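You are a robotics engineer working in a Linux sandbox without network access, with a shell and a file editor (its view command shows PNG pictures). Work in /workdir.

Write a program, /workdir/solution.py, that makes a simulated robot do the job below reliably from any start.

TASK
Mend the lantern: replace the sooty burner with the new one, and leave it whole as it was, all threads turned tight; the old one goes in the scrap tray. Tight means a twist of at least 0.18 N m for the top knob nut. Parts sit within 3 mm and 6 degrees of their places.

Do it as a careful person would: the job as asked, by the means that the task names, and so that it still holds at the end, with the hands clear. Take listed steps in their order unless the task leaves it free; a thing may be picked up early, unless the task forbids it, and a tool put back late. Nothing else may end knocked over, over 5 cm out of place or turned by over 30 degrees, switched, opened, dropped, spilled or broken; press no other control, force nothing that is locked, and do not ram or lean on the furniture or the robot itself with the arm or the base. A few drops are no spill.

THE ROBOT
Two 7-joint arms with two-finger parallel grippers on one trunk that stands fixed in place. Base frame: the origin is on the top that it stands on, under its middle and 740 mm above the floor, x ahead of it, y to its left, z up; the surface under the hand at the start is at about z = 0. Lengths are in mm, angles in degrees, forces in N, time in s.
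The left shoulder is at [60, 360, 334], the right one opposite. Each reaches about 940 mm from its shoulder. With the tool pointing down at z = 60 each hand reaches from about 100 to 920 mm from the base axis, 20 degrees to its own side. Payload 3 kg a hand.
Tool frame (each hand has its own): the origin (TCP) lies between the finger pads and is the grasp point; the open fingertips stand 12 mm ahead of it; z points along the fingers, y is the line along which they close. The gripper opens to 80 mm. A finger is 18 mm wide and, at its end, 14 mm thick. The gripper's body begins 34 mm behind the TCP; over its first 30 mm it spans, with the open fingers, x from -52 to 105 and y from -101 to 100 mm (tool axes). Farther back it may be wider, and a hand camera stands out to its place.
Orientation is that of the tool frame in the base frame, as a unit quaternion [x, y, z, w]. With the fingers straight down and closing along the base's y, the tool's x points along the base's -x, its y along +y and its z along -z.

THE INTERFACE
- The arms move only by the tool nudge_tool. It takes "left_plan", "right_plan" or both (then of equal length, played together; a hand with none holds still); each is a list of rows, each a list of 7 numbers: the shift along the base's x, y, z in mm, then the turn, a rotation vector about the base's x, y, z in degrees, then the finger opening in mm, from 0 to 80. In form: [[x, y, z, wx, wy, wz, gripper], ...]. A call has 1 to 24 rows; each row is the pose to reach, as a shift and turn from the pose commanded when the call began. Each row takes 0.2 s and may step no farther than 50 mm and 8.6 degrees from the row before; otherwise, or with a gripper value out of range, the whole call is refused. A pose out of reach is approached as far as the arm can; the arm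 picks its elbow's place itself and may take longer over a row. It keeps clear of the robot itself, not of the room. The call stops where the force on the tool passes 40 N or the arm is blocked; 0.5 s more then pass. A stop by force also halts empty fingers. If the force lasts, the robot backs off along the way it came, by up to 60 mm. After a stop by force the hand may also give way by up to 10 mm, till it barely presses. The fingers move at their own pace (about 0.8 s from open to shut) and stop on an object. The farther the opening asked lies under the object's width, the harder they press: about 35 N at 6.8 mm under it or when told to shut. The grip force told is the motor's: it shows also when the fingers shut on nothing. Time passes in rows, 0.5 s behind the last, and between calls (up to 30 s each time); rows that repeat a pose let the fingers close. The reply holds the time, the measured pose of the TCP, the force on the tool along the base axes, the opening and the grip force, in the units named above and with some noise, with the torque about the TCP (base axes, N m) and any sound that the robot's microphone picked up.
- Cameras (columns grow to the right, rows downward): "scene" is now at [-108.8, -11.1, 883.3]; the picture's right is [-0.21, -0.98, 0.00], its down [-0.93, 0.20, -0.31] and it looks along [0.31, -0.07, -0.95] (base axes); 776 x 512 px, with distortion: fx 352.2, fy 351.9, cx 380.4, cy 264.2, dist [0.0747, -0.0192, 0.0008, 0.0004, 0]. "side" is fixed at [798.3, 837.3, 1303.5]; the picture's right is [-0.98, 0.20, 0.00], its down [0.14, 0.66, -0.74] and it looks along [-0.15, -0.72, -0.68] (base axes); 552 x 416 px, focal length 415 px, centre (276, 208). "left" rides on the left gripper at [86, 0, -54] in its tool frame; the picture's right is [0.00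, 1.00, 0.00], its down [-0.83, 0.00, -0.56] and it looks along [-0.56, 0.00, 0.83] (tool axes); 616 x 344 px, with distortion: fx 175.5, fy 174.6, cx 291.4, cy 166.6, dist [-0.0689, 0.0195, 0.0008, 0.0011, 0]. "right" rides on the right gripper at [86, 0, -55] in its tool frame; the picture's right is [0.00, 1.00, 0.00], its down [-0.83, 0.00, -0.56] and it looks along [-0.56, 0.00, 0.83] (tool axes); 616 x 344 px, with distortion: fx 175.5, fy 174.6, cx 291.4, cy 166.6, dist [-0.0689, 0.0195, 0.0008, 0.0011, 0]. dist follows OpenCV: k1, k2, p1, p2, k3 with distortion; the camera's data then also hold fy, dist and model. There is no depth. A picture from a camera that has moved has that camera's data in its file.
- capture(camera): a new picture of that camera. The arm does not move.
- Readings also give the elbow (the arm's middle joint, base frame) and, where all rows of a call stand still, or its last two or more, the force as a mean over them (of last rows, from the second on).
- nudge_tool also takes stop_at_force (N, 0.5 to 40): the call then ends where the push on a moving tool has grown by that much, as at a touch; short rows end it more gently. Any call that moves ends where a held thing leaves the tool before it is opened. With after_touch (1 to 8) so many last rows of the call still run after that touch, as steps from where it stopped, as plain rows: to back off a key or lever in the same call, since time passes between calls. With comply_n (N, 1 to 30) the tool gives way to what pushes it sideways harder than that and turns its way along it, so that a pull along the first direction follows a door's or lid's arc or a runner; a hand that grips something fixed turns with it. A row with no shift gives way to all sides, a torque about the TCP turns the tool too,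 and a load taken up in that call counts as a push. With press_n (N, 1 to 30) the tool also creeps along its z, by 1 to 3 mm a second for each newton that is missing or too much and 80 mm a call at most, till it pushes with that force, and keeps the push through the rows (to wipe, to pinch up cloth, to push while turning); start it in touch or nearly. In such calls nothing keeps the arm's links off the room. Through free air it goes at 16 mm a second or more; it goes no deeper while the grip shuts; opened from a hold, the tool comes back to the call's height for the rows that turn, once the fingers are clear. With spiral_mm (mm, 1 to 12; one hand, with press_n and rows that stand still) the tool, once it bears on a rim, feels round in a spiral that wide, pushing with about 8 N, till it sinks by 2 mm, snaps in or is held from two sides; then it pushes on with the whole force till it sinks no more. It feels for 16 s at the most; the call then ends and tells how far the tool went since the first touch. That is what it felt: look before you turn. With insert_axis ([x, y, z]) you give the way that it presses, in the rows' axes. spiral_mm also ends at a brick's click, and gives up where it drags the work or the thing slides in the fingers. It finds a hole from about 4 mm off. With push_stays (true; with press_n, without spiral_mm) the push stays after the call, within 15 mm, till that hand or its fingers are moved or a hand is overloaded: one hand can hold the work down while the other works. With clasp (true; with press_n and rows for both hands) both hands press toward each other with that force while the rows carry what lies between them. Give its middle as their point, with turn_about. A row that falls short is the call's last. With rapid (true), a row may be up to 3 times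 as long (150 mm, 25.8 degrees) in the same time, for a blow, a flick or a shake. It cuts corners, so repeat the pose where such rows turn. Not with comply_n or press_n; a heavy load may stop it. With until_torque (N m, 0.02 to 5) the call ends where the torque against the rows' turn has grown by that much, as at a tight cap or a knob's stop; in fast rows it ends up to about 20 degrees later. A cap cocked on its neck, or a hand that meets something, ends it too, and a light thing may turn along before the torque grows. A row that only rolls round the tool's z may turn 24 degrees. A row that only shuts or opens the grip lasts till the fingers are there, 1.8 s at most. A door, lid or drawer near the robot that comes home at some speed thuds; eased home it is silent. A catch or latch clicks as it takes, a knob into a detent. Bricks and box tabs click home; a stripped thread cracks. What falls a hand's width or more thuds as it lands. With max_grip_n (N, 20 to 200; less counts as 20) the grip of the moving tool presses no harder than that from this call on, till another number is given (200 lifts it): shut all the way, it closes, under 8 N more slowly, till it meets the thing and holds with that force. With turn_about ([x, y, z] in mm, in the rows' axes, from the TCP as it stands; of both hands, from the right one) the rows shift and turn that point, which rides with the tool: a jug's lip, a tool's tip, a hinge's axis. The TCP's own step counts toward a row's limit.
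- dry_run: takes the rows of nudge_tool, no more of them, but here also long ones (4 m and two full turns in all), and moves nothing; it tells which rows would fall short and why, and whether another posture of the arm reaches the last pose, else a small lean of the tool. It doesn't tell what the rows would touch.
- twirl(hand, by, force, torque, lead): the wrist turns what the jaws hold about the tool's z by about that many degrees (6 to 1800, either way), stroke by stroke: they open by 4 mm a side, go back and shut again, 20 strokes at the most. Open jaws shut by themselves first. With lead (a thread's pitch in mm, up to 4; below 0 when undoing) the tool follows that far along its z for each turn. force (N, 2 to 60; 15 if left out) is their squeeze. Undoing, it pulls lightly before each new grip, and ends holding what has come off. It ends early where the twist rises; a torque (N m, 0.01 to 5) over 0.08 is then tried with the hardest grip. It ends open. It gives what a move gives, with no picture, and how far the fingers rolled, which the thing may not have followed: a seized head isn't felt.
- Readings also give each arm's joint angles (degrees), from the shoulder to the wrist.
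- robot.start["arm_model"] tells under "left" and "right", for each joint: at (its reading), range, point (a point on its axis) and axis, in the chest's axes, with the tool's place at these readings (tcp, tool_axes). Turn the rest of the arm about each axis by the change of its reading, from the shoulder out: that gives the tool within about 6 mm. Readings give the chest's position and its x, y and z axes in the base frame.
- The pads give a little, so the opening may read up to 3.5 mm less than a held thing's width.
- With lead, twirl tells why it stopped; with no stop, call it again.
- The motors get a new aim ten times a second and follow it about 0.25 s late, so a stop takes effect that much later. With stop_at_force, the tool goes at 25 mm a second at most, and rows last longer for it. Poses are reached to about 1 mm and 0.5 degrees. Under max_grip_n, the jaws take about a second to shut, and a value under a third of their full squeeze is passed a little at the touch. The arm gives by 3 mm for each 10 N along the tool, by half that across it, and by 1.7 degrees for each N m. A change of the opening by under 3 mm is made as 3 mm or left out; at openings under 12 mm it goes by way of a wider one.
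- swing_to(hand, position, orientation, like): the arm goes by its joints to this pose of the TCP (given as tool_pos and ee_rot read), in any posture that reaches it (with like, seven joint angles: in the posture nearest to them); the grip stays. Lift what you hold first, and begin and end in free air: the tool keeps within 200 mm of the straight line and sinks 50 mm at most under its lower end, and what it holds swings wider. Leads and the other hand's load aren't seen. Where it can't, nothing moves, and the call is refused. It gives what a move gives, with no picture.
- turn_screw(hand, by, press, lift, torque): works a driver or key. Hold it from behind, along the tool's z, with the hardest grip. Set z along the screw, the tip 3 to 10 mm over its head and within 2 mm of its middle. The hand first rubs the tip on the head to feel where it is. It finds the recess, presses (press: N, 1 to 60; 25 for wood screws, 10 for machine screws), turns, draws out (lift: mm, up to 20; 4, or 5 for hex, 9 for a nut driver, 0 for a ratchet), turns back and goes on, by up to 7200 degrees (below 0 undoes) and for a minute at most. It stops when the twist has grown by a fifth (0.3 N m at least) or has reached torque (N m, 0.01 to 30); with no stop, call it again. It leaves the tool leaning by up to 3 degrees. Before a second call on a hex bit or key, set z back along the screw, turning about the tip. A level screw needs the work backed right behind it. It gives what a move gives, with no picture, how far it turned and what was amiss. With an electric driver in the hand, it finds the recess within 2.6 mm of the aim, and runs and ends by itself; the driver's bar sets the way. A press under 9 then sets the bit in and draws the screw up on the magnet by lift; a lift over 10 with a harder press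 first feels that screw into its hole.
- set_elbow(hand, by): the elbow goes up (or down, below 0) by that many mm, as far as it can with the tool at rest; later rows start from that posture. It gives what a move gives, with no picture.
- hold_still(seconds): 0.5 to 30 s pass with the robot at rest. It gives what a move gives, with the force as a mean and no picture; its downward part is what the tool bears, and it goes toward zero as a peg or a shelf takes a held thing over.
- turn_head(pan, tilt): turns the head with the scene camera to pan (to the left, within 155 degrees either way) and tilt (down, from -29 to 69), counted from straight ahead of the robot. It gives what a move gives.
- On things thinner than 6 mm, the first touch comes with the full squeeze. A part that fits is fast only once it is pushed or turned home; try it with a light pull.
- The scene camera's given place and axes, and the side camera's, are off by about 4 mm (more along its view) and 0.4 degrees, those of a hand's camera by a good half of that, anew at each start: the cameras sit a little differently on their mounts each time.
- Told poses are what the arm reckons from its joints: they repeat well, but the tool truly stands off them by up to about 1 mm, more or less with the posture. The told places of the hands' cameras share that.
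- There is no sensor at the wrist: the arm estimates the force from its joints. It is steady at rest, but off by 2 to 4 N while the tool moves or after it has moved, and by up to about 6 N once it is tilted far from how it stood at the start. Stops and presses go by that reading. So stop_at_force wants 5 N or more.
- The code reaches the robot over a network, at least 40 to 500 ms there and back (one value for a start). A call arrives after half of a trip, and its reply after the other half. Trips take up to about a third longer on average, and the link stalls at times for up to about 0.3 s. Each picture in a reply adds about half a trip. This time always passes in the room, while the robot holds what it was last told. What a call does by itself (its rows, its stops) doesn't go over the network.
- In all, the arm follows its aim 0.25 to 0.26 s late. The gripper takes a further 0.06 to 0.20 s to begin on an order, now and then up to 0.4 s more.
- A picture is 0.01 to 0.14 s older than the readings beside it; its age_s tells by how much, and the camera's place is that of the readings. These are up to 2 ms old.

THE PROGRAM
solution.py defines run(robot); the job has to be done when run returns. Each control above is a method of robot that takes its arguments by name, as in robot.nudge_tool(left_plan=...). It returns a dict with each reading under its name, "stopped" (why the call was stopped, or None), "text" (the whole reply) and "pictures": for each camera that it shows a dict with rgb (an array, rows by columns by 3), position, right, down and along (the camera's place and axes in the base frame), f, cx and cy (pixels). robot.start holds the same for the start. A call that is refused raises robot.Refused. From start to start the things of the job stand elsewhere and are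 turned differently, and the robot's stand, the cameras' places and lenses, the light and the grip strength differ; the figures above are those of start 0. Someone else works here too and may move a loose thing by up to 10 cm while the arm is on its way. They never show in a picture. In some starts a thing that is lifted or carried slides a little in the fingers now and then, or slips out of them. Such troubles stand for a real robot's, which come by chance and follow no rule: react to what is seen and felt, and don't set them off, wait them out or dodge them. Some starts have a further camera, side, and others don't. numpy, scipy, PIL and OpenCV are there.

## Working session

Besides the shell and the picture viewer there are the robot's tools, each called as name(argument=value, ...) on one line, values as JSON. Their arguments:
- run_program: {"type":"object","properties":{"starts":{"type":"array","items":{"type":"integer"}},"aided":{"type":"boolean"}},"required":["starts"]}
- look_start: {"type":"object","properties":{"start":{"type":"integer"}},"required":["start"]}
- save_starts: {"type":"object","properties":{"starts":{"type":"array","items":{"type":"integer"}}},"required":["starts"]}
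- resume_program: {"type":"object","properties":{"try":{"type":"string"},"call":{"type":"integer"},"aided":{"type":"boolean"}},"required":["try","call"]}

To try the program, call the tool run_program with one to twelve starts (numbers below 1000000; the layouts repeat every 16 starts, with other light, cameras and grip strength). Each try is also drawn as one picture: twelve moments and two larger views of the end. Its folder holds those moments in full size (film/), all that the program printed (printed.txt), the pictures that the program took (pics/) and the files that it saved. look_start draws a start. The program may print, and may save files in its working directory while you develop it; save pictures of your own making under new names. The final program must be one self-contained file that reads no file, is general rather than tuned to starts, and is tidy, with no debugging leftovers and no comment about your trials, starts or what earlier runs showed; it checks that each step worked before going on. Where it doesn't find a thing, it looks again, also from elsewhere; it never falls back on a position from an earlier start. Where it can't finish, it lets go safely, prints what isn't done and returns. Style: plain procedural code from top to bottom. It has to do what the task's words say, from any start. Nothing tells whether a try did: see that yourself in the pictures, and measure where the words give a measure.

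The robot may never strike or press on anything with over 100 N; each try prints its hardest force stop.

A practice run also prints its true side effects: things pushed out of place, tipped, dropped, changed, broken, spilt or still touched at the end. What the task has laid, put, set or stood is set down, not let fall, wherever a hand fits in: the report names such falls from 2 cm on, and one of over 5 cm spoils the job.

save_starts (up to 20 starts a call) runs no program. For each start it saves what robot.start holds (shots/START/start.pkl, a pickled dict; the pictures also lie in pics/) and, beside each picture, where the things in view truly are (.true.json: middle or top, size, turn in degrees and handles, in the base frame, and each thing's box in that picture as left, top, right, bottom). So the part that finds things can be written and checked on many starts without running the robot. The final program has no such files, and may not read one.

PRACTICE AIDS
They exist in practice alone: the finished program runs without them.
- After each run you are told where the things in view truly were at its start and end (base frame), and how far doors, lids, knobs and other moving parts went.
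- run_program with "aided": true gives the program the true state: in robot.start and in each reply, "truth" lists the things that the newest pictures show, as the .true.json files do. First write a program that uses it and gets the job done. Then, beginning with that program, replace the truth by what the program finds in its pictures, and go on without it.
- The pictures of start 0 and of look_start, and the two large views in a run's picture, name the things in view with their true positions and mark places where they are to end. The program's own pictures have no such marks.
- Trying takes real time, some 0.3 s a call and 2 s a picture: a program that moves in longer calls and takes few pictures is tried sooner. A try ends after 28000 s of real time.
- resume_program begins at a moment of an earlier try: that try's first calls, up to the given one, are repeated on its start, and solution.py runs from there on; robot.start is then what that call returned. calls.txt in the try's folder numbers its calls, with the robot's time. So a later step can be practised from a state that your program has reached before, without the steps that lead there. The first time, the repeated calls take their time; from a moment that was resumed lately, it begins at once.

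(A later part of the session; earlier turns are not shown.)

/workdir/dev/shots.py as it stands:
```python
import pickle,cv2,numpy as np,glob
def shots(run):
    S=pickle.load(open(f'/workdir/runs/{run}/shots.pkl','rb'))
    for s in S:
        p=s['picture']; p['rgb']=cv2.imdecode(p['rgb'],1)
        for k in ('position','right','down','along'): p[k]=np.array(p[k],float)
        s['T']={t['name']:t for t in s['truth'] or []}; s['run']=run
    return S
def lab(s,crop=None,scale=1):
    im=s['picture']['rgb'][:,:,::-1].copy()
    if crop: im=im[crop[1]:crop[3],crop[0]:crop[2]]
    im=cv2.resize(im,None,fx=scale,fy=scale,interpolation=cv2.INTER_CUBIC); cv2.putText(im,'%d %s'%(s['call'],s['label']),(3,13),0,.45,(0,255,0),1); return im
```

```bash
cd /workdir && cat src/p1_arm.py src/p2_plan.py
```

```text
# ---------------------------------------------------------------- the arms

SIDE = {'left': 1, 'right': -1}
OTHER = {'left': 'right', 'right': 'left'}
LOWEST = np.array([-164, -99, -164, 6, -164, -33, -209.])
HIGHEST = np.array([164, 99, 164, 174, 164, 179, 119.])
# The joints and the TCP of the upright right arm, from its shoulder.
POINTS = np.array([[0, 0, 0], [0, 0, 0], [0, 0, 316], [82.5, 0, 316], [0, 0, 700], [0, 0, 700],
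                   [-88, 0, 807], [-88, 0, 907.]])
# Its shape as capsules: link, the two ends, radius.  Link 8 is the hand, counted from the TCP.
CAPSULES = [
    (0, (0, 0, -290), (0, 0, -200), 62), (0, (-90, 0, -285), (-45, 0, -285), 62),
    (1, (0, 0, -170), (0, -20, -90), 60), (1, (0, -40, -50), (0, -75, 0), 58),
    (2, (0, 75, 0), (0, -20, 0), 58), (2, (0, 45, 45), (0, 20, 90), 58), (2, (0, 10, 140), (0, 0, 190), 58),
    (3, (10, 10, 250), (82, 60, 316), 55), (4, (82, 0, 316), (82, -60, 316), 53),
    (4, (45, -35, 350), (10, -10, 385), 55), (5, (0, 0, 440), (0, 10, 490), 57),
    (5, (0, 55, 530), (0, 92, 655), 38), (5, (0, 82, 700), (0, 40, 700), 50),
    (6, (0, -5, 700), (-45, 0, 695), 47), (6, (-88, 0, 665), (-88, 0, 735), 46),
    (7, (-88, 0, 775), (-88, 0, 775), 46), (8, (0, -75, -124), (0, 75, -124), 22),
    (8, (0, -72, -72), (0, 72, -72), 32), (8, (0, -82, -52), (0, 82, -52), 20),
    (8, (-38, -40, -58), (-38, 40, -58), 17), (8, (45, 0, -88), (45, 0, -88), 14),
    (8, (89, 0, -66), (89, 0, -66), 23)]
FINGER = np.array([[0, 7, 2, 11], [0, 13, -14, 12], [0, 20, -28, 13.]])
SWIVELS = np.array([1, 18, -18, 36, -36, 54, -54, 72, -72, 90, -90.])
# Resting postures that keep the shoulder housings and the forearms away from the work.
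REST = {'left': np.array([-80, -4, 98, 42, 0, 40, -20.]), 'right': np.array([-112, 12, 107, 48, 0, 42, -20.])}


def capsule_balls(a, b, radius):
    a, b = np.array(a, float), np.array(b, float)
    count = 1 + int(np.ceil(np.linalg.norm(b - a) / (1.2 * radius)))
    return np.column_stack([np.linspace(a, b, count), np.full(count, radius)])


BALL_LINK = np.concatenate([[c[0]] * len(capsule_balls(*c[1:])) for c in CAPSULES])
BALLS = np.vstack([capsule_balls(*c[1:]) for c in CAPSULES])
# The head's mast with its foot and bracket, and the space behind it, which the arms stay out of.
MAST = np.vstack([capsule_balls((-5, 0, 100), (-145, 0, 850), 22), capsule_balls((0, 0, 0), (0, 0, 45), 52),
                  capsule_balls((-90, 0, 90), (58, 0, 90), 27), capsule_balls((-150, 0, 100), (-290, 0, 850), 60)])
COLUMNS = np.vstack([capsule_balls((60, y, 50), (60, y, 334), 75) for y in (360, -360)])


def wrapped(angle):
    return (np.asarray(angle) + 180) % 360 - 180


def tool_axes(pose):
    """The tool's x, y and z axes as the columns of a matrix."""
    heading, tilt = np.radians(pose[..., 3]), np.radians(pose[..., 4])
    ch, sh, ct, st = np.cos(heading), np.sin(heading), np.cos(tilt), np.sin(tilt)
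    return np.stack([np.stack([ch * ct, sh, ch * st], -1), np.stack([sh * ct, -ch, sh * st], -1),
                     np.stack([st, 0 * st, -ct], -1)], -2)


def link_frames(hand, q):
    """For n postures: the axes (n, 9, 3, 3) and origins (n, 9, 3) of the base, the links and the TCP."""
    axes = np.tile(np.eye(3), (len(q), 9, 1, 1))
    origins = np.tile([60., 360 * SIDE[hand], 334], (len(q), 9, 1))
    for i in range(8):
        axes[:, i + 1] = axes[:, i]
        origins[:, i + 1] = origins[:, i] + axes[:, i] @ (POINTS[i] - POINTS[max(i - 1, 0)])
        if i < 7:
            angle = np.radians(q[:, i:i + 1]) * (1 if i % 2 else -SIDE[hand])
            a, b = (2, 0) if i % 2 else (0, 1)
            axes[:, i + 1, :, a] = np.cos(angle) * axes[:, i, :, a] + np.sin(angle) * axes[:, i, :, b]
            axes[:, i + 1, :, b] = np.cos(angle) * axes[:, i, :, b] - np.sin(angle) * axes[:, i, :, a]
    return axes, origins


def arm_balls(hand, q, gap=80):
    """Balls that cover the arm: centres (n, b, 3), radii and links."""
    axes, origins = link_frames(hand, q)
    finger = FINGER + [0, gap / 2, 0, 0]
    balls = np.vstack([BALLS, finger, finger * [1, -1, 1, 1]])
    link = np.concatenate([BALL_LINK, [8] * 6])
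    local = (balls[:, :3] - np.vstack([POINTS[:1], POINTS[:7], POINTS[:1]])[link]) * [1, -SIDE[hand], 1]
    centres = [origins[:, k, None] + local[link == k] @ axes[:, k].transpose(0, 2, 1) for k in range(9)]
    return np.concatenate(centres, 1), balls[:, 3], link


def track(hand, q, poses, rounds=2):
    """Move the postures to the poses by the least joint motion, as the arm does.

    Also gives a slack that is small where the arm falls short or comes near a singular posture.
    """
    goal = tool_axes(poses)
    for _ in range(rounds):
        axes, origins = link_frames(hand, q)
        spin = np.stack([axes[:, i + 1, :, 1] if i % 2 else -SIDE[hand] * axes[:, i + 1, :, 2] for i in range(7)], 1)
        jacobian = np.concatenate([np.cross(spin, origins[:, 8:] - origins[:, 1:8]), 300 * spin], 2)
        error = np.hstack([poses[:, :3] - origins[:, 8], 150 * np.cross(axes[:, 8], goal, axis=1).sum(2)])
        square = jacobian.transpose(0, 2, 1) @ jacobian + 30 * np.eye(6)
        step = np.degrees(jacobian @ np.linalg.solve(square, error[..., None]))[..., 0]
        q = q + step * np.minimum(1, 20 / (np.abs(step).max(1, keepdims=True) + 1e-9))
    return q, np.minimum(60 - 20 * np.abs(error).max(1), np.sqrt(np.linalg.eigvalsh(square)[:, 0]) / 2 - 24)


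def postures(hand, poses):
    """For each pose a posture for each swivel of the elbow, in one stack (poses x swivels, 7)."""
    poses = np.repeat(poses, len(SWIVELS), 0)
    goal, signs = tool_axes(poses), np.array([-SIDE[hand], 1, -SIDE[hand]])
    wrist = poses[:, :3] - 207 * goal[:, :, 2] - [60, 360 * SIDE[hand], 334]
    way = wrist / np.linalg.norm(wrist, axis=1, keepdims=True)
    span = np.clip(np.linalg.norm(wrist, axis=1) - 50, 230, 690)
    bend = np.degrees(np.arccos((span ** 2 - 326.6 ** 2 - 392.8 ** 2) / (2 * 326.6 * 392.8)))
    slope = np.degrees(np.arccos((span ** 2 + 326.6 ** 2 - 392.8 ** 2) / (2 * 326.6 * span)))
    upper = np.column_stack([np.arctan2(way[:, 1], way[:, 0]), np.radians(75.4 - slope) - np.arcsin(way[:, 2])])
    swivel = Rotation.from_rotvec(way * np.resize(SWIVELS, len(poses))[:, None], degrees=True)
    shoulder = (swivel * Rotation.from_euler('ZY', upper)).as_euler('ZYZ', degrees=True) * signs
    mirrored = wrapped(shoulder * [1, -1, 1] + [180, 0, 180])
    nearer = np.abs(mirrored).sum(1, keepdims=True) < np.abs(shoulder).sum(1, keepdims=True)
    q = np.column_stack([np.where(nearer, mirrored, shoulder), bend + 26.8, np.zeros((len(poses), 3))])
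    remaining = link_frames(hand, q)[0][:, 4].transpose(0, 2, 1) @ goal
    q[:, 4:] = Rotation.from_matrix(remaining).as_euler('ZYZ', degrees=True) * signs
    middle = (LOWEST + HIGHEST) / 2
    return wrapped(track(hand, q, poses, 12)[0] - middle) + middle


def distances(a, b):
    """Between all points of a (..., i, 3) and of b (..., j, 3)."""
    square = (a ** 2).sum(-1)[..., None] + (b ** 2).sum(-1)[..., None, :] - 2 * a @ np.swapaxes(b, -1, -2)
    return np.sqrt(np.maximum(square, 0))


def corner_distance(a, b):
    """From the quadrant in which a and b are both below zero; negative inside."""
    return np.sqrt(np.maximum(a, 0) ** 2 + np.maximum(b, 0) ** 2) + np.minimum(np.maximum(a, b), 0)


def block_distances(points, blocks):
    """From points to upright blocks with round corners: x, y, turn, half length, half width, radius, top."""
    x, y, turn, length, width, radius, top = np.asarray(blocks, np.float32).reshape(-1, 7).T
    points = points.astype(np.float32)
    dx, dy, c, s = points[..., :1] - x, points[..., 1:2] - y, np.cos(np.radians(turn)), np.sin(np.radians(turn))
    beside = corner_distance(np.abs(dx * c + dy * s) - length, np.abs(dy * c - dx * s) - width) - radius
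    return corner_distance(beside, points[..., 2:] - top)


def slack(world, hand, q, gap=80, load=None):
    """How much room each posture has beyond the safety margins.

    load is the radius of a held part and how far it hangs under the TCP.
    """
    centres, radii, link = arm_balls(hand, q, gap)
    outer, inner, in_hand = link >= 3, link <= 2, link == 8
    tcp = link_frames(hand, q)[1][:, 8]
    other, other_radii, _ = arm_balls(OTHER[hand], world['joints'][OTHER[hand]][None])
    fixed = np.vstack([np.column_stack([other[0], other_radii + 24]), MAST + [0, 0, 0, 18]]).astype(np.float32)
    room = [(distances(centres[:, outer].astype(np.float32), fixed[:, :3]) - fixed[:, 3]).min(2) - radii[outer],
            (distances(centres[:, link >= 6], centres[:, inner]) - radii[inner]).min(2) - radii[link >= 6] - 24,
            np.minimum(q - LOWEST, HIGHEST - q) - 5]
    blocks = np.vstack(list(world['blocks'].values()))
    handled = np.hypot(tcp[:, :1] - blocks[:, 0], tcp[:, 1:2] - blocks[:, 1]) < 12
    apart = block_distances(centres[:, outer], blocks) - (radii + np.where(in_hand, 5, 14))[outer, None]
    room.append(np.where(handled[:, None] & in_hand[outer, None], 99, apart).min(2))
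    arm = outer & ~in_hand
    room.append(centres[:, arm, 2] - radii[arm] - 14)
    room += [780 - np.abs(centres[:, outer, 1]) - radii[outer], centres[:, outer, 0] - radii[outer] + 330]
    if load:
        grown = blocks + [0, 0, 0, 0, 0, load[0], 0]
        room.append(np.where(handled, 99, block_distances(tcp - [0, 0, load[1]], grown) - 5))
        room.append(distances(tcp - [0, 0, load[1] / 2], fixed[:, :3]) - fixed[:, 3] - load[0] + 8)
    return np.hstack(room).min(1)


def between(a, b, mm=45, degrees=7.5):
    """The poses from a (left out) to b in even steps; a and b may be stacks of poses."""
    change = np.abs(b - a)
    steps = max(np.linalg.norm(change[..., :3], axis=-1).max() / mm,
                np.linalg.norm(change[..., 3:], axis=-1).max() / degrees, 1)
    return np.linspace(a, b, int(np.ceil(steps)) + 1)[1:]


def follow(world, hand, q, paths, gap=80, load=None):
    """Play n paths (n, k, 5) from the postures q: the last postures and the least slack on the way."""
    q, least = q.copy(), np.full(len(q), 99.)
    for k in range(1, paths.shape[1]):
        alive = np.flatnonzero(least > -12)
        if len(alive) == 0 or np.allclose(paths[alive, k - 1], paths[alive, k]):
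            continue
        for poses in between(paths[alive, k - 1], paths[alive, k], 45, 12):
            keep = least[alive] > -12
            now = alive[keep]
            if len(now):
                moved, ease = track(hand, q[now], poses[keep], 3)
                smooth = 2 * (32 - np.abs(moved - q[now]).max(1))
                least[now] = np.minimum.reduce([least[now], ease, smooth, slack(world, hand, moved, gap, load)])
                q[now] = moved
    return q, least


# ---------------------------------------------------------------- planning

AMPLE, SCANT = 6, -5
LOW_HEIGHT, TRAVEL_HEIGHT, SWING_HEIGHT = 125, 245, 330
HEADINGS = np.arange(-180, 180, 5.)


def at_height(poses, z):
    poses = np.array(poses, float)
    poses[..., 2] = z
    return poses


def visits(x, y, steps, headings=HEADINGS):
    """A chain of poses for each place and heading (n, k, 5); a step is (distance back, z, tilt)."""
    back, z, tilt = np.array(steps, float).T
    x, y, headings = (np.reshape(values, (-1, 1)) for values in (x, y, headings))
    x, y = x - back * np.cos(np.radians(headings)), y - back * np.sin(np.radians(headings))
    return np.stack(np.broadcast_arrays(x, y, z, headings, tilt), -1)


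def promising(world, hand, chains, costs, gap):
    """The chains, with their costs, that leave room for the hand and the wrist at their lowest pose."""
    poses = chains[:, chains[0, :, 2].argmin()] if len(chains) else np.zeros((0, 5))
    axes, finger = tool_axes(poses), FINGER + [0, gap / 2, 0, 0]
    balls = np.vstack([BALLS[BALL_LINK == 8], finger, finger * [1, -1, 1, 1], [[0, 0, -132, 55], [0, 0, -200, 55]]])
    centres = poses[:, None, :3] + balls[:, :3] @ axes.transpose(0, 2, 1)
    blocks = np.vstack(list(world['blocks'].values()))
    handled = np.hypot(poses[:, :1] - blocks[:, 0], poses[:, 1:2] - blocks[:, 1]) < 12
    apart = np.where(handled[:, None], 99, block_distances(centres, blocks)).min(2)
    body = np.vstack([MAST + [0, 0, 0, 13], COLUMNS])
    room = (np.minimum(apart, (distances(centres, body[:, :3]) - body[:, 3]).min(2)) - balls[:, 3] - 5).min(1)
    reach = np.linalg.norm(centres[:, -1] - [60, 360 * SIDE[hand], 334], axis=1)
    keep = (room > SCANT) & (reach > 170) & (reach < 790)
    return chains[keep], (costs + np.maximum(2 * AMPLE - room, 0) / 2 + np.maximum(300 - reach, 0) / 40)[keep]


def straight_ways(world, hand, chains, costs, gap, load):
    """Ways up, across and through a chain that keep the arm's posture: (score, slack, path), best first."""
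    start, q, found = world['pose'][hand], world['joints'][hand][None], []
    chains = chains.copy()
    turns = wrapped(chains[:, 0, 3] - start[3])
    chains[..., 3] += (start[3] + turns - chains[:, 0, 3])[:, None]
    costs = costs + np.abs(turns) / 40
    for level, extra in ((max(TRAVEL_HEIGHT, 215 + (load[1] if load else 0)), 0), (380, 2)):
        up = at_height(start, max(level, start[2]))
        risen = q
        for pose in between(start, up):
            risen = track(hand, risen, pose[None], 3)[0]
        if extra and slack(world, hand, risen, gap, load)[0] < 0:
            break
        for batch in np.split(np.argsort(costs)[:1400], [12, 90, 300, 700]):
            if len(batch) == 0 or (found and found[0][0] >= 1.5 * AMPLE - costs[batch[0]] - extra):
                break
            above = at_height(chains[batch, :1], np.maximum(level, chains[batch, :1, 2]))
            paths = np.concatenate([np.broadcast_to(up, above.shape), above, chains[batch]], 1)
            least = follow(world, hand, np.tile(risen, (len(batch), 1)), paths, gap, load)[1]
            found += [(min(room, 2 * AMPLE) - cost - extra, room, path)
                      for room, cost, path in zip(least, costs[batch], paths) if room > SCANT]
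            found.sort(key=lambda way: -way[0])
    return found


def swing_slack(world, hand, q, gap, load):
    """The slack of postures that a swing passes, where the TCP has to stay high."""
    heights = link_frames(hand, np.vstack([world['joints'][hand], q]))[1][:, 8, 2]
    return np.minimum(slack(world, hand, q, gap, load), (heights[1:] - min(270, heights[0] - 25)) / 2)


def shun(world, hand, q):
    """The price of postures near those at which the robot has refused to go on."""
    return 10 * (distances(q, np.reshape(world['refused'][hand], (-1, 7))) < 30).sum(1)


def joint_way(world, hand, goals, prices, gap, load):
    """The postures on the cheapest clear way in joint space to one of the goals; none if there is no way."""
    dice, ends = world['dice'], np.vstack([world['joints'][hand], goals, REST[hand]])
    vias = ends[0] + (ends[dice.integers(len(ends), size=900)] - ends[0]) * dice.uniform(size=(900, 1))
    vias += dice.normal(0, [32, 28, 32, 28, 20, 20, 20], vias.shape)
    nodes = np.vstack([ends, vias[swing_slack(world, hand, vias, gap, load) > 4 * AMPLE][:120]])
    weights, checked = distances(nodes, nodes) / 70 + 1, set()
    for _ in range(500):
        totals, before = dijkstra(weights, indices=0, return_predecessors=True)
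        way = [1 + np.argmin(totals[1:1 + len(goals)] + prices)]
        while way[0] > 0:
            way.insert(0, before[way[0]])
        if way[0] < 0:
            break
        if checked >= set(zip(way, way[1:])):
            return nodes[way[1:]]
        for i, j in set(zip(way, way[1:])) - checked:
            q = np.linspace(nodes[i], nodes[j], 2 + int(np.abs(nodes[j] - nodes[i]).max() / 6))[1:]
            rooms = swing_slack(world, hand, q, gap, load)
            enough = min(2 * AMPLE, rooms[-1], slack(world, hand, nodes[i][None], gap, load)[0])
            if rooms.min() < min(0, enough - 2):
                weights[i, j] = np.inf
            elif len(checked) < 200:
                weights[i, j] += max(enough - rooms.min(), 0) + shun(world, hand, q[len(q) // 2:]).max()
            checked.add((i, j))
    return []


def high_postures(world, hand, chains, costs, gap, load, tries=120):
    """Postures above the chains from which they can be played: postures, slack and chain numbers, best first."""
    numbers = np.argsort(costs + world['dice'].uniform(0, 2, len(costs)))[:tries]
    bottom = chains[0, :, 2].argmin()
    q = postures(hand, chains[numbers, bottom])
    numbers = np.repeat(numbers, len(SWIVELS))
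    least = np.minimum(slack(world, hand, q, gap, load), track(hand, q, chains[numbers, bottom], 1)[1])
    keep = np.argsort(costs[numbers] - np.minimum(least, 3 * AMPLE))[:150]
    back = chains[numbers[keep], bottom::-1]
    back = np.concatenate([back, at_height(back[:, -1:], np.maximum(back[:, -1:, 2], SWING_HEIGHT))], 1)
    q, room = follow(world, hand, q[keep], back, gap, load)
    least, numbers = np.minimum(least[keep], room).clip(max=3 * AMPLE) - shun(world, hand, q), numbers[keep]
    best = np.argsort(costs[numbers] - least)[:40]
    best = best[least[best] > SCANT]
    return q[best], least[best], numbers[best]
```

```bash
cd /workdir && cat src/p6_see.py src/p7_match.py; cat dev/build.sh; ls dev
```

```text
# ---------------------------------------------------------------- pictures

# Where a finger's dark pad meets its white body, counted from the pad's face: pairs of ends.
PAD_EDGES = np.array([[[8.6, 9, 9.6], [8.6, 9, -2.9]], [[7.6, 9, -4.4], [-8.4, 9, -4.4]]])
# The corners of a finger's tip and of its slanting shank.
FINGER_CORNERS = [[[x, y, z] for x in (-10, 9.5) for y in (0, 15) for z in (-5.5, 13)],
                  [[x, y, z] for x in (-10, 9.5) for y, z in ((8, -4), (16, -3), (29, -21), (29, -39), (7, -39))]]


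def project(view, points):
    """The pixels (..., 2) at which points of the base frame appear; far outside for those behind the camera."""
    local = (np.asarray(points, np.float32) - view['place'].astype(np.float32)) @ view['axes'].astype(np.float32)
    depth = np.maximum(local[..., 2], 1e-3)
    x, y = np.clip(local[..., 0] / depth, -2.6, 2.6), np.clip(local[..., 1] / depth, -2.6, 2.6)
    k1, k2, p1, p2, k3 = view.get('dist', [0] * 5)
    square = x * x + y * y
    near = np.minimum(square, 5)
    scale = 1 + near * (k1 + near * (k2 + near * k3))
    right = x * scale + 2 * p1 * x * y + p2 * (square + 2 * x * x)
    down = y * scale + 2 * p2 * x * y + p1 * (square + 2 * y * y)
    return np.stack([view['cx'] + view['f'] * right, view['cy'] + view.get('fy', view['f']) * down], -1)


def sample(image, pixels):
    """The image's values at the pixels; zero outside."""
    rows = pixels.reshape(-1, pixels.shape[-2], 2).astype(np.float32)
    values = [cv2.remap(image, rows[i:i + 30000], None, cv2.INTER_LINEAR) for i in range(0, len(rows), 30000)]
    return np.concatenate(values).reshape(pixels.shape[:-1] + image.shape[2:])


def grid(*axes):
    return np.stack(np.meshgrid(*axes, indexing='ij'), -1).reshape(-1, len(axes))


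def climb(score, start, steps, rounds=7):
    """Raise the score from the start by trying ever finer steps in all its numbers; score takes a stack."""
    best = np.array(start, float)
    moves = grid(*[[-step, 0, step] if step else [0] for step in steps])
    for k in range(rounds):
        for _ in range(4):
            move = moves[np.argmax(score(best + moves * 0.6 ** k) - 1e-9 * np.abs(moves).sum(1))]
            best += move * 0.6 ** k
            if not move.any():
                break
    return best


def mount_error(view, gap):
    """How far a hand camera sits from its told place, in the tool's axes, as the fingers in its picture show."""
    grey = cv2.GaussianBlur(view['colour'].mean(2), (0, 0), 0.6)
    edges = np.linspace(PAD_EDGES[:, 0], PAD_EDGES[:, 1], 10).reshape(-1, 3) + [0, gap / 2, 0]
    outward = np.tile([[0, 0.8, 0], [0, 0.8, -0.4]], (10, 1))
    points = np.vstack([edges + outward, edges - outward])
    points = np.vstack([points, points * [1, -1, 1]])

    def contrast(errors):
        values = sample(grey, project(view, view['tcp'] + (points - errors[:, None]) @ view['tool'].T))
        light, dark = values.reshape(len(errors), 2, 2, -1).transpose(2, 0, 1, 3)
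        return ((light - dark) / (light + dark).mean(2, keepdims=True).clip(0.05)).mean((1, 2))

    errors = grid(*[np.arange(-9, 9.1, 1)] * 3)
    return climb(contrast, errors[contrast(errors).argmax()], [0.8] * 3)


def edge_maps(colour):
    """The direction in which the colour changes, as cosine and sine of twice its angle, weighted in three ways."""
    smooth = cv2.GaussianBlur(np.sqrt(colour + 0.05), (0, 0), 0.6)
    gx, gy = cv2.Scharr(smooth, -1, 1, 0) / 32, cv2.Scharr(smooth, -1, 0, 1) / 32
    doubled = np.dstack([(gx * gx - gy * gy).sum(2), (2 * gx * gy).sum(2)])
    strength = (gx * gx + gy * gy).sum(2, keepdims=True) + 0.02 ** 2
    return {'plain': doubled / strength, 'broad': cv2.GaussianBlur(doubled / strength, (0, 0), 1.2),
            'sharp': doubled / strength ** 0.75}


def tones(rgb):
    """Each pixel's blueness, redness and brightness as logarithms, counted from those of the table's wood."""
    red, green, blue = np.log(cv2.GaussianBlur(rgb.astype(np.float32), (0, 0), 0.8) + 2).transpose(2, 0, 1)
    tone = np.dstack([blue - green, red - green, green])
    wood = (np.abs(tone[..., 0] + 0.42) < 0.22) & (np.abs(tone[..., 1] - 0.33) < 0.17)
    return tone - (np.median(tone[wood], 0) if wood.mean() > 0.02 else np.float32([-0.36, 0.33, np.median(green)]))


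def blank_out(view, points):
    """Mark the part of the picture that a body with these corners hides."""
    cv2.fillConvexPoly(view['free'], cv2.convexHull(project(view, points).round().astype(np.int32)), 0)


def blank_gripper(view, gap):
    view['free'][int(view['cy'] + 0.77 * view['f']):] = 0
    for side in (1, -1):
        for corners in FINGER_CORNERS:
            blank_out(view, view['tcp'] + ((np.array(corners) + [0, gap / 2, 0]) * [1, side, 1]) @ view['tool'].T)


def blank_balls(view, centres, radii):
    around = ring(1, 0, 12) @ view['axes'].T
    for centre, radius in zip(centres, radii):
        if (centre - view['place']) @ view['axes'][:, 2] > radius + 20:
            blank_out(view, centre + radius * around)
# ---------------------------------------------------------------- how the things look

# Round things as profiles from the foot up and inward: radius, height, and how clearly that corner shows as a rim.
PROFILES = {
    'nut': [(3, 0.1, 1), (8.4, 0.1, 0.5), (8.4, 8, 0), (13.85, 9.1, 1), (13.85, 20, 0.25), (12.7, 20.85, 1)],
    'shade': [(62.2, 2.5, 1), (19.5, 15, 1), (19.5, 30, 1), (3.5, 30, 1)],
    'chimney': [(21.5, 1, 1), (25, 1, 0.5), (24.5, 23, 1), (3.2, 23, 1)],
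    'shield': [(33, 3, 1), (11.2, 6, 0), (11.2, 17, 0.5), (3.5, 17, 1)],
    'globe': [(26.3, 0, 0.7), (28.75, 0, 0.3), (28.75, 70, 1)],
    'mantle': [(10, 0, 0.5), (14, 6, 0.5), (14, 30, 1), (10, 36, 0.5), (3.5, 36, 1)],
    'burner': [(3.3, 0, 1), (16.5, 0, 0.5), (16.5, 14, 1), (11.2, 14, 0), (11.2, 23.5, 0.5), (3.3, 24, 1)],
    'lantern': [(48, 0, 0), (55.2, 30, 1), (48, 50, 0), (33, 68, 0), (35, 81, 1), (30, 81, 1), (30, 75, 0),
                (3, 75, 0), (3, ROD_TOP, 0.5)]}
PROFILES['sooty burner'] = PROFILES['burner']
# Colours as ranges of blueness, redness and brightness, counted from the wood's.
BRASS, BLUE = ((-3, -0.3), (-0.4, 0.45), (-1.5, 2)), ((0.42, 2), (-2, -0.38), (-1.5, 1))
CREAM, WHITE = ((0.1, 0.4), (-0.4, -0.12), (0, 1.2)), ((0.2, 0.5), (-0.45, -0.17), (0.15, 1.5))
METAL, SOOT = ((0.12, 0.55), (-0.55, 0.05), (-1.3, 2)), ((0.1, 0.55), (-0.55, -0.1), (-2.5, -0.35))
WOOD, GREY = ((-0.2, 0.25), (-0.2, 0.2), (-0.9, 0.6)), ((0.2, 0.7), (-0.7, -0.17), (-1.5, 0.15))
YELLOW = ((-0.1, 0.25), (-0.35, -0.1), (0.1, 1.2))
# Rings on their upper faces: radius, height, colour.
FACES = {
    'nut': [(4, 21, BRASS), (10, 21, BRASS)],
    'shade': [(38, 9, CREAM), (54, 4, CREAM), (15, 30, BLUE)],
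    'chimney': [(10, 23, METAL), (20, 23, METAL)],
    'shield': [(18, 5, METAL), (28, 4, METAL)],
    'globe': [(15, 0, WOOD)],
    'mantle': [(7.5, 36, WHITE)],
    'burner': [(7.5, 24, BRASS), (13, 14, BRASS)],
    'sooty burner': [(7.5, 24, SOOT), (13, 14, SOOT)],
    'lantern': [(49, 48, BLUE)]}
# The colours that give the silhouette of a part that may have fallen over.
MASKS = {'nut': ((-3, -0.5), *BRASS[1:]), 'burner': ((-3, -0.5), *BRASS[1:]), 'sooty burner': ((0.17, 0.55), *SOOT[1:]),
         'mantle': WHITE, 'chimney': METAL}
# Flat things by the corners of a face, and its colour.
PANELS = {
    'tray': ([(-69, -54, 30), (69, -54, 30), (69, 54, 30), (-69, 54, 30)], GREY),
    'stand': ([(-50, -50, 9), (50, -50, 9), (50, 50, 9), (-50, 50, 9)], YELLOW),
    'leaflet': ([(-210, -97, 2), (210, -97, 2), (210, 55, 265), (-210, 55, 265)], WHITE)}


def ring(radius, z, count):
    angles = np.arange(count) * 2 * np.pi / count
    return np.column_stack([radius * np.cos(angles), radius * np.sin(angles), np.full(count, z)])


def in_sight(points, camera, discs):
    """Whether the camera sees the points past discs (radius, height) around the z axis."""
    share = (discs[:, 1] - points[:, 2:]) / (camera[2] - points[:, 2:] + 1e-6)
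    hits = points[:, None, :2] + share[..., None] * (camera - points)[:, None, :2]
    return ~((share > 0.002) & (np.linalg.norm(hits, axis=2) < discs[:, 0] - 0.3)).any(1)


def round_model(pieces, camera):
    """What a camera sees of round things (name, height) on one axis.

    Gives points on the edges with their directions and weights, and points on the faces with their colours.
    """
    edges, faces, discs = [], [], [(0, 0)]
    for name, foot in pieces:
        profile = np.array(PROFILES[name], float) + [0, foot, 0]
        for radius, z, weight in profile:
            points = ring(radius, z, 12 + 2 * int(radius / 2.5))
            edges.append(np.column_stack([points, np.cross(points, [0, 0, 1 / radius]), [weight] * len(points)]))
        for low, high in zip(profile, profile[1:]):
            discs += [] if name == 'globe' else [(low + share * (high - low))[:2] for share in (0, 0.12, 0.5, 1)]
            grazing = low[0] / (np.hypot(*camera[:2]) + 1e-6)
            if high[1] - low[1] > 8 and abs(high[0] - low[0]) < 1 and grazing < 0.8:
                for angle in np.arctan2(camera[1], camera[0]) + np.arccos(grazing) * np.array([1, -1]):
                    edges += [[low[0] * np.cos(angle), low[0] * np.sin(angle), z, 0, 0, 1, min(1, 0.3 / grazing)]
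                              for z in np.arange(low[1] + 2, high[1], 4 if low[0] > 5 else 10)]
        if name != 'globe' or foot == 0:
            faces += [[*point, *np.ravel(colour)]
                      for radius, z, colour in FACES[name] for point in ring(radius, z + foot, 10)]
    edges, faces, discs = np.vstack(edges), np.reshape(faces, (-1, 9)), np.array(discs)
    through_foot = (np.hypot(*edges[:, :2].T) < 5) & (pieces[0][0] == 'chimney')
    return (edges[(in_sight(edges[:, :3], camera, discs) | through_foot) & (edges[:, 6] > 0)],
            faces[in_sight(faces[:, :3] + [0, 0, 1], camera, discs)])


def panel_model(name):
    """The edge points and face points of a flat thing."""
    corners, colour = np.array(PANELS[name][0], float), PANELS[name][1]
    edges = [[*(a + share * (b - a)), *((b - a) / np.linalg.norm(b - a)), 1]
             for a, b in zip(corners, np.roll(corners, 1, 0)) for share in np.linspace(0.1, 0.9, 14)]
    shares = grid(*[np.linspace(0.12, 0.88, 5)] * 2)
    points = corners[0] + shares @ (corners[[1, 3]] - corners[0])
    return np.array(edges), np.column_stack([points, np.tile(np.ravel(colour), (len(points), 1))])


def pose_axes(pose):
    """The axes of a thing at a pose: x, y, z of its foot, its turn, and its lean toward that turn."""
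    return Rotation.from_euler('ZY', pose[3:], degrees=True).as_matrix()


def silhouette(name, camera):
    """Points across a camera's line of sight through a part, and whether each lies within its outline."""
    (radii, heights, _), middle = np.array(PROFILES[name]).T, np.array([0, 0, PARTS[name]['height'] / 2])
    size, across = np.hypot(radii.max(), middle[2]), np.linalg.svd([camera - middle])[2][1:]
    points = middle + grid(*[np.linspace(-1.25 * size, 1.25 * size, 25)] * 2) @ across
    rays = (camera - points) / np.linalg.norm(camera - middle)
    x, y, z = (points + np.linspace(-size, size, 31)[:, None, None] * rays).T
    return np.column_stack([points, (np.hypot(x, y) < np.interp(z, heights, radii, 0, 0)).any(1)])


def with_mask(view, name, close=False):
    """The view with a mask of the part's colour, which serves for a part on its side or seen from close by."""
    if name not in MASKS:
        return view
    mask = coloured(view['tones'], *np.array(MASKS[name]).T).astype(np.float32)
    return dict(view, mask=mask, leans=(0, 180) if close and name != 'chimney' else (45, 135))


def masked(view, lean):
    return 'mask' in view and view['leans'][0] <= lean <= view['leans'][1]


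def model(view, pieces, pose):
    """The edges and faces of a thing at a pose, in the base's axes from its foot.

    In a view with a mask of the thing's colour, its silhouette stands for the faces.
    """
    axes, name = pose_axes(pose), pieces[0][0]
    camera = (view['place'] - pose[:3]) @ axes
    edges, faces = panel_model(name) if name in PANELS else round_model(pieces, camera)
    if masked(view, pose[4]):
        faces = silhouette(name, camera)
    elif pose[4] > 135:
        foot = ring(0.6 * PARTS[name]['radius'], 0, 10)
        faces = np.column_stack([foot, np.tile(np.ravel(FACES[name][0][2]), (len(foot), 1))])
    return (np.column_stack([edges[:, :3] @ axes.T, edges[:, 3:6] @ axes.T, edges[:, 6]]),
            np.column_stack([faces[:, :3] @ axes.T, faces[:, 3:]]))


def outline(pieces, pose, margin=1.5):
    """Points that span a thing at a pose."""
    if pieces[0][0] in PANELS:
        points = PANELS[pieces[0][0]][0]
    else:
        points = np.vstack([ring(radius + margin, foot + z, 16)
                            for name, foot in pieces for radius, z, _ in PROFILES[name]])
    return pose[:3] + points @ pose_axes(pose).T


def coloured(tone, low, high):
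    """Whether the tones lie in a colour's ranges, allowing for glints, which pale it."""
    return ((tone > low) & (tone < high + (tone[..., 2:] > 0.6) * np.float32([0.4, 0, 0]))).all(-1)


def match(view, shape, places, kind):
    """How well a model fits a picture at each of the places, by its edges and by the colours of its faces."""
    edges, faces = shape
    by_silhouette = faces.shape[1] == 4
    kind = 'plain' if by_silhouette and kind == 'sharp' else kind
    pixels = project(view, places[:, None] + edges[:, :3])
    middle = project(view, places.mean(0) + edges[None, :, :3])
    dx, dy = (project(view, places.mean(0) + edges[:, :3] + edges[:, 3:6]) - middle[0]).T
    across = np.column_stack([dy * dy - dx * dx, -2 * dx * dy]) / (dx * dx + dy * dy + 1e-9)[:, None]
    weights = edges[:, 6] * (sample(view['free'], middle if kind == 'sharp' else pixels) > 0.99)
    fit = ((sample(view[kind], pixels) * across).sum(2) * weights).sum(1)
    fit /= np.sqrt(weights.sum(1) * edges[:, 6].sum() + 1)
    if kind == 'sharp' or len(faces) == 0:
        return fit
    pixels = project(view, places[:, None] + faces[:, :3])
    free = sample(view['free'], pixels) > 0.99
    if by_silhouette:
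        mask, inside = sample(view['mask'], pixels), faces[:, 3]
        shared, either = (free * mask * inside).sum(1), (free * np.maximum(mask, inside)).sum(1)
        return (shared / (either + 0.3 * (~free * inside).sum(1))) ** 1.5 * (0.7 + 0.3 * fit)
    right = coloured(sample(view['tones'], pixels), faces[:, 3::2], faces[:, 4::2])
    return fit * (0.35 + 0.65 * ((right & free).sum(1) + 0.5) / (free.sum(1) + 1))


def settle(view, pieces, pose, steps):
    """Refine a pose by steps in its place, turn and lean; gives the pose and its score."""
    pose = np.array(pose, float)
    places = pose[:3] + grid(np.arange(-6, 7), np.arange(-6, 7), [0]) * steps[:3]
    pose[:3] = places[match(view, model(view, pieces, pose), places, 'sharp').argmax()]
    for scale in (1, 0.6, 0.35, 0.2) if any(steps[3:]) else (1,):
        options = []
        for turn in grid(*[[0, -step, step] if step else [0] for step in steps[3:]]) * scale:
            turned = pose + [0, 0, 0, *turn]
            fit = partial(match, view, model(view, pieces, turned), kind='sharp')
            turned[:3] = climb(fit, pose[:3], np.array(steps[:3]) * scale, 3 if any(steps[3:]) else 6)
            options.append((fit(turned[None, :3])[0], turned))
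        pose = max(options, key=lambda option: option[0])[1]
    return pose, match(view, model(view, pieces, pose), pose[None, :3], 'plain')[0]


def spot(view, pieces, centre, reach, stances, free=(0, 0, 0), allowed=None):
    """The pose within reach of the centre at which a thing fits the picture best, and its score.

    stances are the heights, turns and leans to try, free the steps by which these may then change.
    allowed tells for places and a stance whether the thing can be there.
    """
    centre, found = np.array(centre[:2], float), []
    top = outline(pieces, np.array([*centre, *stances[0]]))[:, 2].max()
    step = np.clip(2 * np.linalg.norm(view['place'] - [*centre, top]) / view['f'], 1.2, 6)
    cell = min(2 * reach, 20 * step)
    count = np.ceil(reach / cell - 0.5)
    shifts = grid(*[np.arange(-cell / 2, cell / 2 + step / 2, step)] * 2)
    for middle in centre + cell * grid(*[np.arange(-count, count + 1)] * 2):
        near = (middle + shifts)[np.linalg.norm(middle + shifts - centre, axis=1) <= reach]
        for stance in stances if len(near) else ():
            places = np.column_stack([near, np.full(len(near), stance[0])])
            places = places[allowed(places, stance)] if allowed else places
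            if len(places):
                scores = match(view, model(view, pieces, np.array([*middle, *stance])), places, 'broad')
                found.append((scores.max(), [*places[scores.argmax(), :2], *stance]))
    found.sort(key=lambda option: -option[0])
    options = []
    for lean in {stance[2] for stance in stances}:
        poses = [pose for _, pose in found if pose[4] == lean]
        options += [settle(view, pieces, pose, [step / 2, step / 2, *free]) for pose in poses[:4]]
    return max(options, key=lambda option: option[1], default=(None, 0))
#!/bin/bash
# build.sh aided|logged|final [out]
cd /workdir; OUT=${2:-solution.py}
case $1 in
 aided) set -f; F="src/p[0-9]*.py dev/aided.py dev/hooks.py";;
 logged) set -f; F="src/p[0-9]*.py dev/hooks.py";;
 drops) set -f; F="src/p[0-9]*.py dev/hooks.py dev/drop_cfg.py dev/drops.py";;
 topple) set -f; F="src/p[0-9]*.py dev/hooks.py dev/top_cfg.py dev/topple.py";;
 final) set -f; F="src/p[0-9]*.py";;
esac
python3 - $OUT $F <<'P'
import sys,glob
parts=[open(f).read().strip('\n') for a in sys.argv[2:] for f in sorted(glob.glob(a))]
open(sys.argv[1],'w').write('\n\n\n'.join(parts)+'\n')
P
python3 -m py_compile $OUT && wc -l $OUT
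__pycache__
aided.py
an1.py
an2.py
an3.py
an4.py
body0.py
build.sh
d1.py
d2.py
d3.py
d4.py
d5.py
data.py
drawarm.py
drop_cfg.py
drops.py
e1.py
e2.py
e3.py
e4.py
ed.py
errs.py
fall.py
hooks.py
kin.py
last.sh
layouts.py
lib0.py
log.txt
mock.py
mont.py
mot0.py
seg.sh
shots.pkl
shots.py
show.sh
sol_mock.py
t1.py
t10.py
t11.py
t12.py
t13.py
t14.py
t15.py
t16.py
t2.py
t3.py
t4.py
t5.py
t6.py
t7.py
t8.py
t9.py
thr.py
top_cfg.py
topple.py
v1.py
v10.py
v11.py
v12.py
v13.py
v14.py
v15.py
v16.py
v17.py
v18.py
v19.py
v2.py
v20.py
v3.py
v4.py
v5.py
v6.py
v7.py
v8.py
v9.py
vis0.py
w.py
why.py
x1.py
x2.py
x3.py
x4.py
```

```bash
cd /workdir && cat dev/hooks.py dev/w.py dev/ed.py dev/drops.py dev/drop_cfg.py; ls runs | tail -30; ls runs/035_start208
```

```text
# ================================================================ development only: logging
import pickle, time, sys, traceback
np.set_printoptions(precision=1, suppress=True, linewidth=200)
LOG = {'shots': [], 'truth': {}, 'calls': 0}
def SAVE(world, camera, label, reply):
    picture = dict(reply['pictures'][camera]); picture['rgb'] = cv2.imencode('.png', picture['rgb'])[1]
    LOG['shots'].append({'label': label, 'camera': camera, 'picture': picture, 'truth': reply.get('truth'), 'call': LOG['calls'],
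        'reply': {k: v for k, v in world['reply'].items() if k not in ('pictures', 'truth')}, 'held': world['held'], 'stack': list(world['stack']),
        'where': {k: v.copy() for k, v in world['where'].items() if k in world['blocks']}, 'stance': dict(world['stance'])})
class Logged:
    def __init__(self, robot): self.robot, self.start, self.Refused = robot, robot.start, robot.Refused
    def __getattr__(self, name):
        def call(**kw):
            LOG['calls'] += 1
            try: r = getattr(self.robot, name)(**kw)
            except self.Refused as e:
                print('  #%d %s REFUSED %s' % (LOG['calls'], name, e), np.array(kw.get('position', 0)), np.round(kw.get('like', 0))); LOG['calls'] -= 1; raise
            if name == 'capture':
                LOG['T'] = {t['name']: t for t in r.get('truth') or []}
                if r['pictures']: SAVE(LOG['world'], kw['camera'], LOG['op'], r)
            h = kw.get('hand') or ('left' if 'left_plan' in kw else 'right' if 'right_plan' in kw else LOG.get('h', 'left')); LOG['h'] = h
            opts = {k: v for k, v in kw.items() if k in ('press_n', 'until_torque', 'spiral_mm') or (k, v) == ('stop_at_force', 12)}; opts = {k[:5]: v for k, v in opts.items()}
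            if name == 'dry_run':
                if 'short' in r['text']: print('  #%d dry:' % LOG['calls'], r['text'][:200])
            elif 'time_s' in r and h + '_tool_pos' in r:
                A = Rotation.from_quat(r[h + '_ee_rot']).as_matrix(); hd, tl = np.degrees(np.arctan2([A[0, 1], A[2, 0]], [-A[1, 1], -A[2, 2]]))
                extra = ['touch' if 'as much as was asked' in l else l[:110] for l in r['text'].split('\n') if not l.startswith(('stops so far', 'left_', 'right_', 'chest', 'head', 'time_s', 'left joints', 'right joints', 'truth')) and l]
                print('  #%d t%.0f %s %s n%d %s h%.0f t%.0f g%.1f F%s Tz%.2f q%s' % (LOG['calls'], r['time_s'], name[:5], h[0], len(kw.get(h + '_plan', [])), np.array(r[h + '_tool_pos']), hd, tl,
                      r[h + '_finger_gap'], np.round(r[h + '_wrist_force']).astype(int), r[h + '_torque'][2], np.round(r[h + '_joint angles']).astype(int)), opts or '', extra or '')
            for t in r.get('truth', []) or []:
                if t['name'] in ('teal t-shirt',): continue
                if t['name'] == 'scrap tray': t = dict(t, centre=[*t.get('centre', t.get('top'))[:2], 4], tilt=0)
                c = np.array(t.get('centre', t.get('top'))); old = LOG['truth'].get(t['name']); held = LOG['world']['held']
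                if old is not None and (np.abs(c - old[0]).max() > 3.5 or abs(t.get('tilt', 0) - old[1]) > 2) and not (held and TRUE_NAMES[held] == t['name']):
                    print('      TRUTH', t['name'], old[0], '->', c, 'tilt', t.get('tilt'), 'yaw', t['yaw']); old = None
                if old is None or (held and TRUE_NAMES[held] == t['name']): LOG['truth'][t['name']] = (c, t.get('tilt', 0))
            return r
        return call
TRUE_NAMES = {'nut': 'top knob nut', 'shade': 'lantern shade', 'chimney': 'slotted chimney', 'shield': 'heat shield', 'globe': 'lantern globe',
        'mantle': 'gauze mantle', 'sooty burner': 'sooty burner', 'burner': 'burner'}
def traced(f):
    def g(world, *a, **k):
        LOG['op'] = ' '.join([f.__name__] + [str(x) for x in a if isinstance(x, (str, int))]); print('>', LOG['op']); return f(world, *a, **k)
    return g
for _n in ('take', 'park', 'thread', 'scrap', 'relay', 'reserve', 'unscrew', 'seat_nut', 'screw_on', 'rest', 'survey', 'search', 'find_loose', 'pick_fallen', 'inspect', 'pick_anyhow', 'finish', 'let_go_safely'): globals()[_n] = traced(globals()[_n])
TRUE_ALL = dict(TRUE_NAMES, lantern='hire lantern tank', tray='scrap tray', leaflet='lantern leaflet', stand='spare part stand')
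_spot, _sight, _look, _settle = spot, sight, look, settle
def settle(*a, **k):
    r = _settle(*a, **k); LOG['score'] = r[1]; return r
def spot(*a, **k):
    r = _spot(*a, **k); LOG['score'] = r[1]; return r
def true_place(name):
    t = LOG.get('T', {}).get(TRUE_ALL[name])
    if t is None: return None
    c = np.array(t.get('centre', t.get('top')), float); a = np.radians(t['yaw'])
    return np.array([*(c[:2] - (name == 'lantern') * np.array([np.cos(a), np.sin(a)])), c[2] - PARTS[name]['height'] / 2 if name in PARTS else 0])
def sight(world, view, name, centre, reach, fallen=False):
    r = _sight(world, view, name, centre, reach, fallen); p = true_place(name)
    print('    SIGHT', view.get('camera'), name, 'reach', reach, 'F' * bool(fallen), 'ok' if r else 'NO', '%.2f' % LOG.get('score', 1), *([world['where'][name], np.array(world['stance'][name], float)] if r else []),
          *(['err', world['where'][name] - p] if r and p is not None else ['true', p]), 'T', (LOG.get('T', {}).get(TRUE_ALL[name]) or {}).get('tilt')); return r
def look(world, camera):
    v = _look(world, camera)
    if world['held'] and camera == world['hand']:
        p = true_place(world['held']); o = world['offset']
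        print('    HELD', world['held'], o, '%.2f' % LOG.get('score', 1), *(['err', o + v['tcp'] - p] if p is not None and o is not None and 'tcp' in v else []))
    return v
_inspect = inspect
def inspect(world, name):
    _inspect(world, name); p = true_place(name); t = LOG.get('T', {}).get(TRUE_ALL[name]) or {}
    print('    INSPECT', name, world['where'][name], np.array(world['stance'][name], float), 'err', None if p is None else world['where'][name] - p, 'T', t.get('tilt'), t.get('yaw'))
_release = release
def release(world):
    v = _release(world); T = {t['name']: t['yaw'] for t in world['reply'].get('truth') or []}
    print('twist %.2f' % v, 'tank', T.get('hire lantern tank'), 'rel', wrapped(T.get('hire lantern tank', 0) - T.get('top knob nut', 0))); return v
_next = next_step
def next_step(world):
    try: _next(world)
    except Missed as m: print('SETBACK', repr(m)); raise
_begin, _run = begin, run
def begin(robot):
    LOG['world'] = _begin(robot); return LOG['world']
def run(robot):
    import contextlib
    LOG.update(shots=[], truth={}, calls=0, op='', T={t['name']: t for t in robot.start.get('truth') or []}); t0 = time.process_time()
    with open('log.txt', 'w', buffering=1) as f, contextlib.redirect_stdout(f if type(robot).__name__ != 'Mock' else sys.stdout):
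        try: _run(Logged(robot))
        except Exception as e: traceback.print_exc(file=sys.stdout); print('CRASH', repr(e)[:80])
    print('cpu', round(time.process_time() - t0), ' | '.join(l.strip()[:70] for l in open('log.txt') if l.startswith(('SETBACK', 'Not done', 'CRASH', 'Stopped', 'The l'))).replace('SETBACK ', '').replace(' arm found no clear way', '')[:330], 'twist', round(LOG['world'].get('twist', -1), 2))
    pickle.dump(LOG['shots'], open('shots.pkl', 'wb'))
"""rebuild world + views from the shots of a logged run"""
import sys,glob,pickle,os,time
sys.path.insert(0,'/workdir/dev')
from shots import *
for f in sorted(glob.glob('/workdir/src/p*.py')): exec(open(f).read())
np.set_printoptions(precision=1,suppress=True,linewidth=200)
TRUE={'nut':'top knob nut','shade':'lantern shade','chimney':'slotted chimney','shield':'heat shield','globe':'lantern globe','mantle':'gauze mantle','sooty burner':'sooty burner','burner':'burner','lantern':'hire lantern tank','tray':'scrap tray','leaflet':'lantern leaflet','stand':'spare part stand'}
def true_place(s,name):
    t=s['T'].get(TRUE[name])
    if t is None: return None
    c=np.array(t.get('centre',t.get('top')),float); a=np.radians(t['yaw'])
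    return np.array([*(c[:2]-(name=='lantern')*np.array([np.cos(a),np.sin(a)])),c[2]-PARTS[name]['height']/2 if name in PARTS else 0])
class R: pass
CACHE={}
def load(run):
    S=shots(run); fn='/tmp/mount_%s.pkl'%run
    if os.path.exists(fn): mount,errs=pickle.load(open(fn,'rb'))
    else:
        mount,errs={}, {'left':[],'right':[]}
        for s in S:
            h=s['camera']
            if h in SIDE and h not in mount:
                p=s['picture']; tcp,axes=tool({'reply':s['reply']},h); mount[h]=((p['position']-tcp)@axes,axes.T@np.column_stack([p[k] for k in ('right','down','along')]))
        for s in S:
            if s['camera'] in SIDE and s['held'] is None and len(errs[s['camera']])<7: view_of(world_of(s,mount,errs),s['camera'],s['picture'])
        pickle.dump((mount,errs),open(fn,'wb'))
    for s in S: s['mount'],s['errs']=mount,errs
    return S
def world_of(s,mount=None,errs=None):
    r=R(); r.start=s['reply']; w=begin(r); w['mount']=mount or s['mount']; w['mount errors']=errs or {k:list(v) for k,v in s['errs'].items()}
    w['held'],w['stack']=s['held'],list(s['stack']); w['hand']=s['camera'] if s['camera'] in SIDE else 'left'
    for n,p in s['where'].items():
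        t=s.get('stance',{}).get(n,(0,0))
        if n not in w['stack'] and n!=s['held'] and ('stance' in s or n!='leaflet'): record(w,n,*p,*t)
    note_room(w); return w
def draw(s,v,pieces,pose,im=None,col=(0,255,0),k=2):
    if im is None: im=cv2.resize(s['picture']['rgb'][:,:,::-1],None,fx=k,fy=k,interpolation=cv2.INTER_CUBIC); im=(im*(0.55+0.45*cv2.resize(v['free'],None,fx=k,fy=k))[...,None]).astype(np.uint8)
    e,f=model(v,pieces,np.array(pose,float))
    for p in project(v,pose[:3]+e[:,:3]): cv2.circle(im,tuple(((p+.5)*k).astype(int).tolist()),1,col,-1)
    for p in project(v,pose[:3]+f[:,:3]): cv2.circle(im,tuple(((p+.5)*k).astype(int).tolist()),1,(255,0,255),-1)
    return im
def crop(im,v,p,w,k=2,label=''):
    c=((project(v,np.array(p,float)[None])[0]+.5)*k).astype(int); im=cv2.copyMakeBorder(im,w,w,w,w,0); c=np.clip(c,0,[im.shape[1]-2*w,im.shape[0]-2*w]); im=im[c[1]:c[1]+2*w,c[0]:c[0]+2*w].copy()
    cv2.putText(im,label,(3,12),0,.42,(0,255,255),1); return im
def sheet(ims,n,fn):
    ims=ims+[ims[0]*0]*(-len(ims)%n); cv2.imwrite('/workdir/pics/'+fn,np.vstack([np.hstack(ims[i:i+n]) for i in range(0,len(ims),n)]))
def sub(f,a,b,n=1):
    f='/workdir/'+f; s=open(f).read(); assert s.count(a)>=1,(f,a); open(f,'w').write(s.replace(a,b,n))
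def cut(f,a,b,new):
    """replace from the start of a up to the start of b (None: the end)"""
    f='/workdir/'+f; s=open(f).read(); i=s.index(a); j=s.index(b,i+1) if b else len(s); open(f,'w').write(s[:i]+new+s[j:])
# ================================================================ development only: my own drops
DROP = {'rng': None, 'armed': None, 'done': set()}
_lift = lift
def lift(world, name):
    if DROP['rng'] is None: DROP['rng'] = np.random.default_rng(int(abs(world['where']['lantern'][0]) * 1000) + DROP_SEED)
    key = (name, name in world['stack']); DROP['armed'] = None
    if key not in DROP['done'] and DROP['rng'].random() < DROP_P.get(name, DROP_P[None]):
        DROP['done'].add(key); start = here(world)[:3]
        DROP['armed'] = [name, start, (clear_height(PARTS[name]) - start[2] + DROP['rng'].uniform(-10, 90)) if key[1] else DROP['rng'].uniform(40, 260)]
    return _lift(world, name)
_getattr = Logged.__getattr__
def dropping(self, name):
    real = _getattr(self, name)
    def call(**kw):
        world = LOG['world']; a = DROP['armed']
        if not a or world['held'] != a[0] or name not in ('nudge_tool', 'swing_to') or len(kw) > 1 and name == 'nudge_tool': return real(**kw)
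        h = world['hand']; key = h + '_plan'; nud = _getattr(self, 'nudge_tool'); gap = world['gap'][h]; wide = min(80, world['reply'][h + '_finger_gap'] + 9)
        if name == 'nudge_tool':
            rows = np.array(kw[key]); P = np.vstack([a[1], world['aim'][h][0] + rows[:, :3]]); d = np.cumsum(np.linalg.norm(np.diff(P, axis=0), axis=1))
            if d[-1] < a[2]: a[1], a[2] = P[-1], a[2] - d[-1]; return real(**kw)
            k = max(0, (d >= a[2]).argmax() - 1); rows = rows[:k + 3].copy(); rows[k:, 6] = wide
        else: rows = np.array([[0, 0, 0, 0, 0, 0, wide]])
        DROP['armed'] = None; print('DROP', a[0]); nud(**{key: rows.tolist()}); r = nud(**{key: [[0, 0, 0, 0, 0, 0, gap]]}); r['stopped'] = 'left the tool'
        return r
    return call
Logged.__getattr__ = dropping
DROP_SEED, DROP_P = 1, {None: 0.45, 'nut': 0.3}
033_start1
033_start11
033_start12
033_start3
033_start8
033_start9
034_start100
034_start101
034_start102
034_start103
034_start104
034_start105
034_start107
034_start108
034_start110
034_start112
034_start114
034_start99
035_start208
035_start209
035_start210
035_start212
035_start213
035_start214
035_start215
035_start218
035_start220
035_start221
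035_start222
035_start223
calls.txt
film.png
log.txt
printed.txt
shots.pkl
solution.py
```

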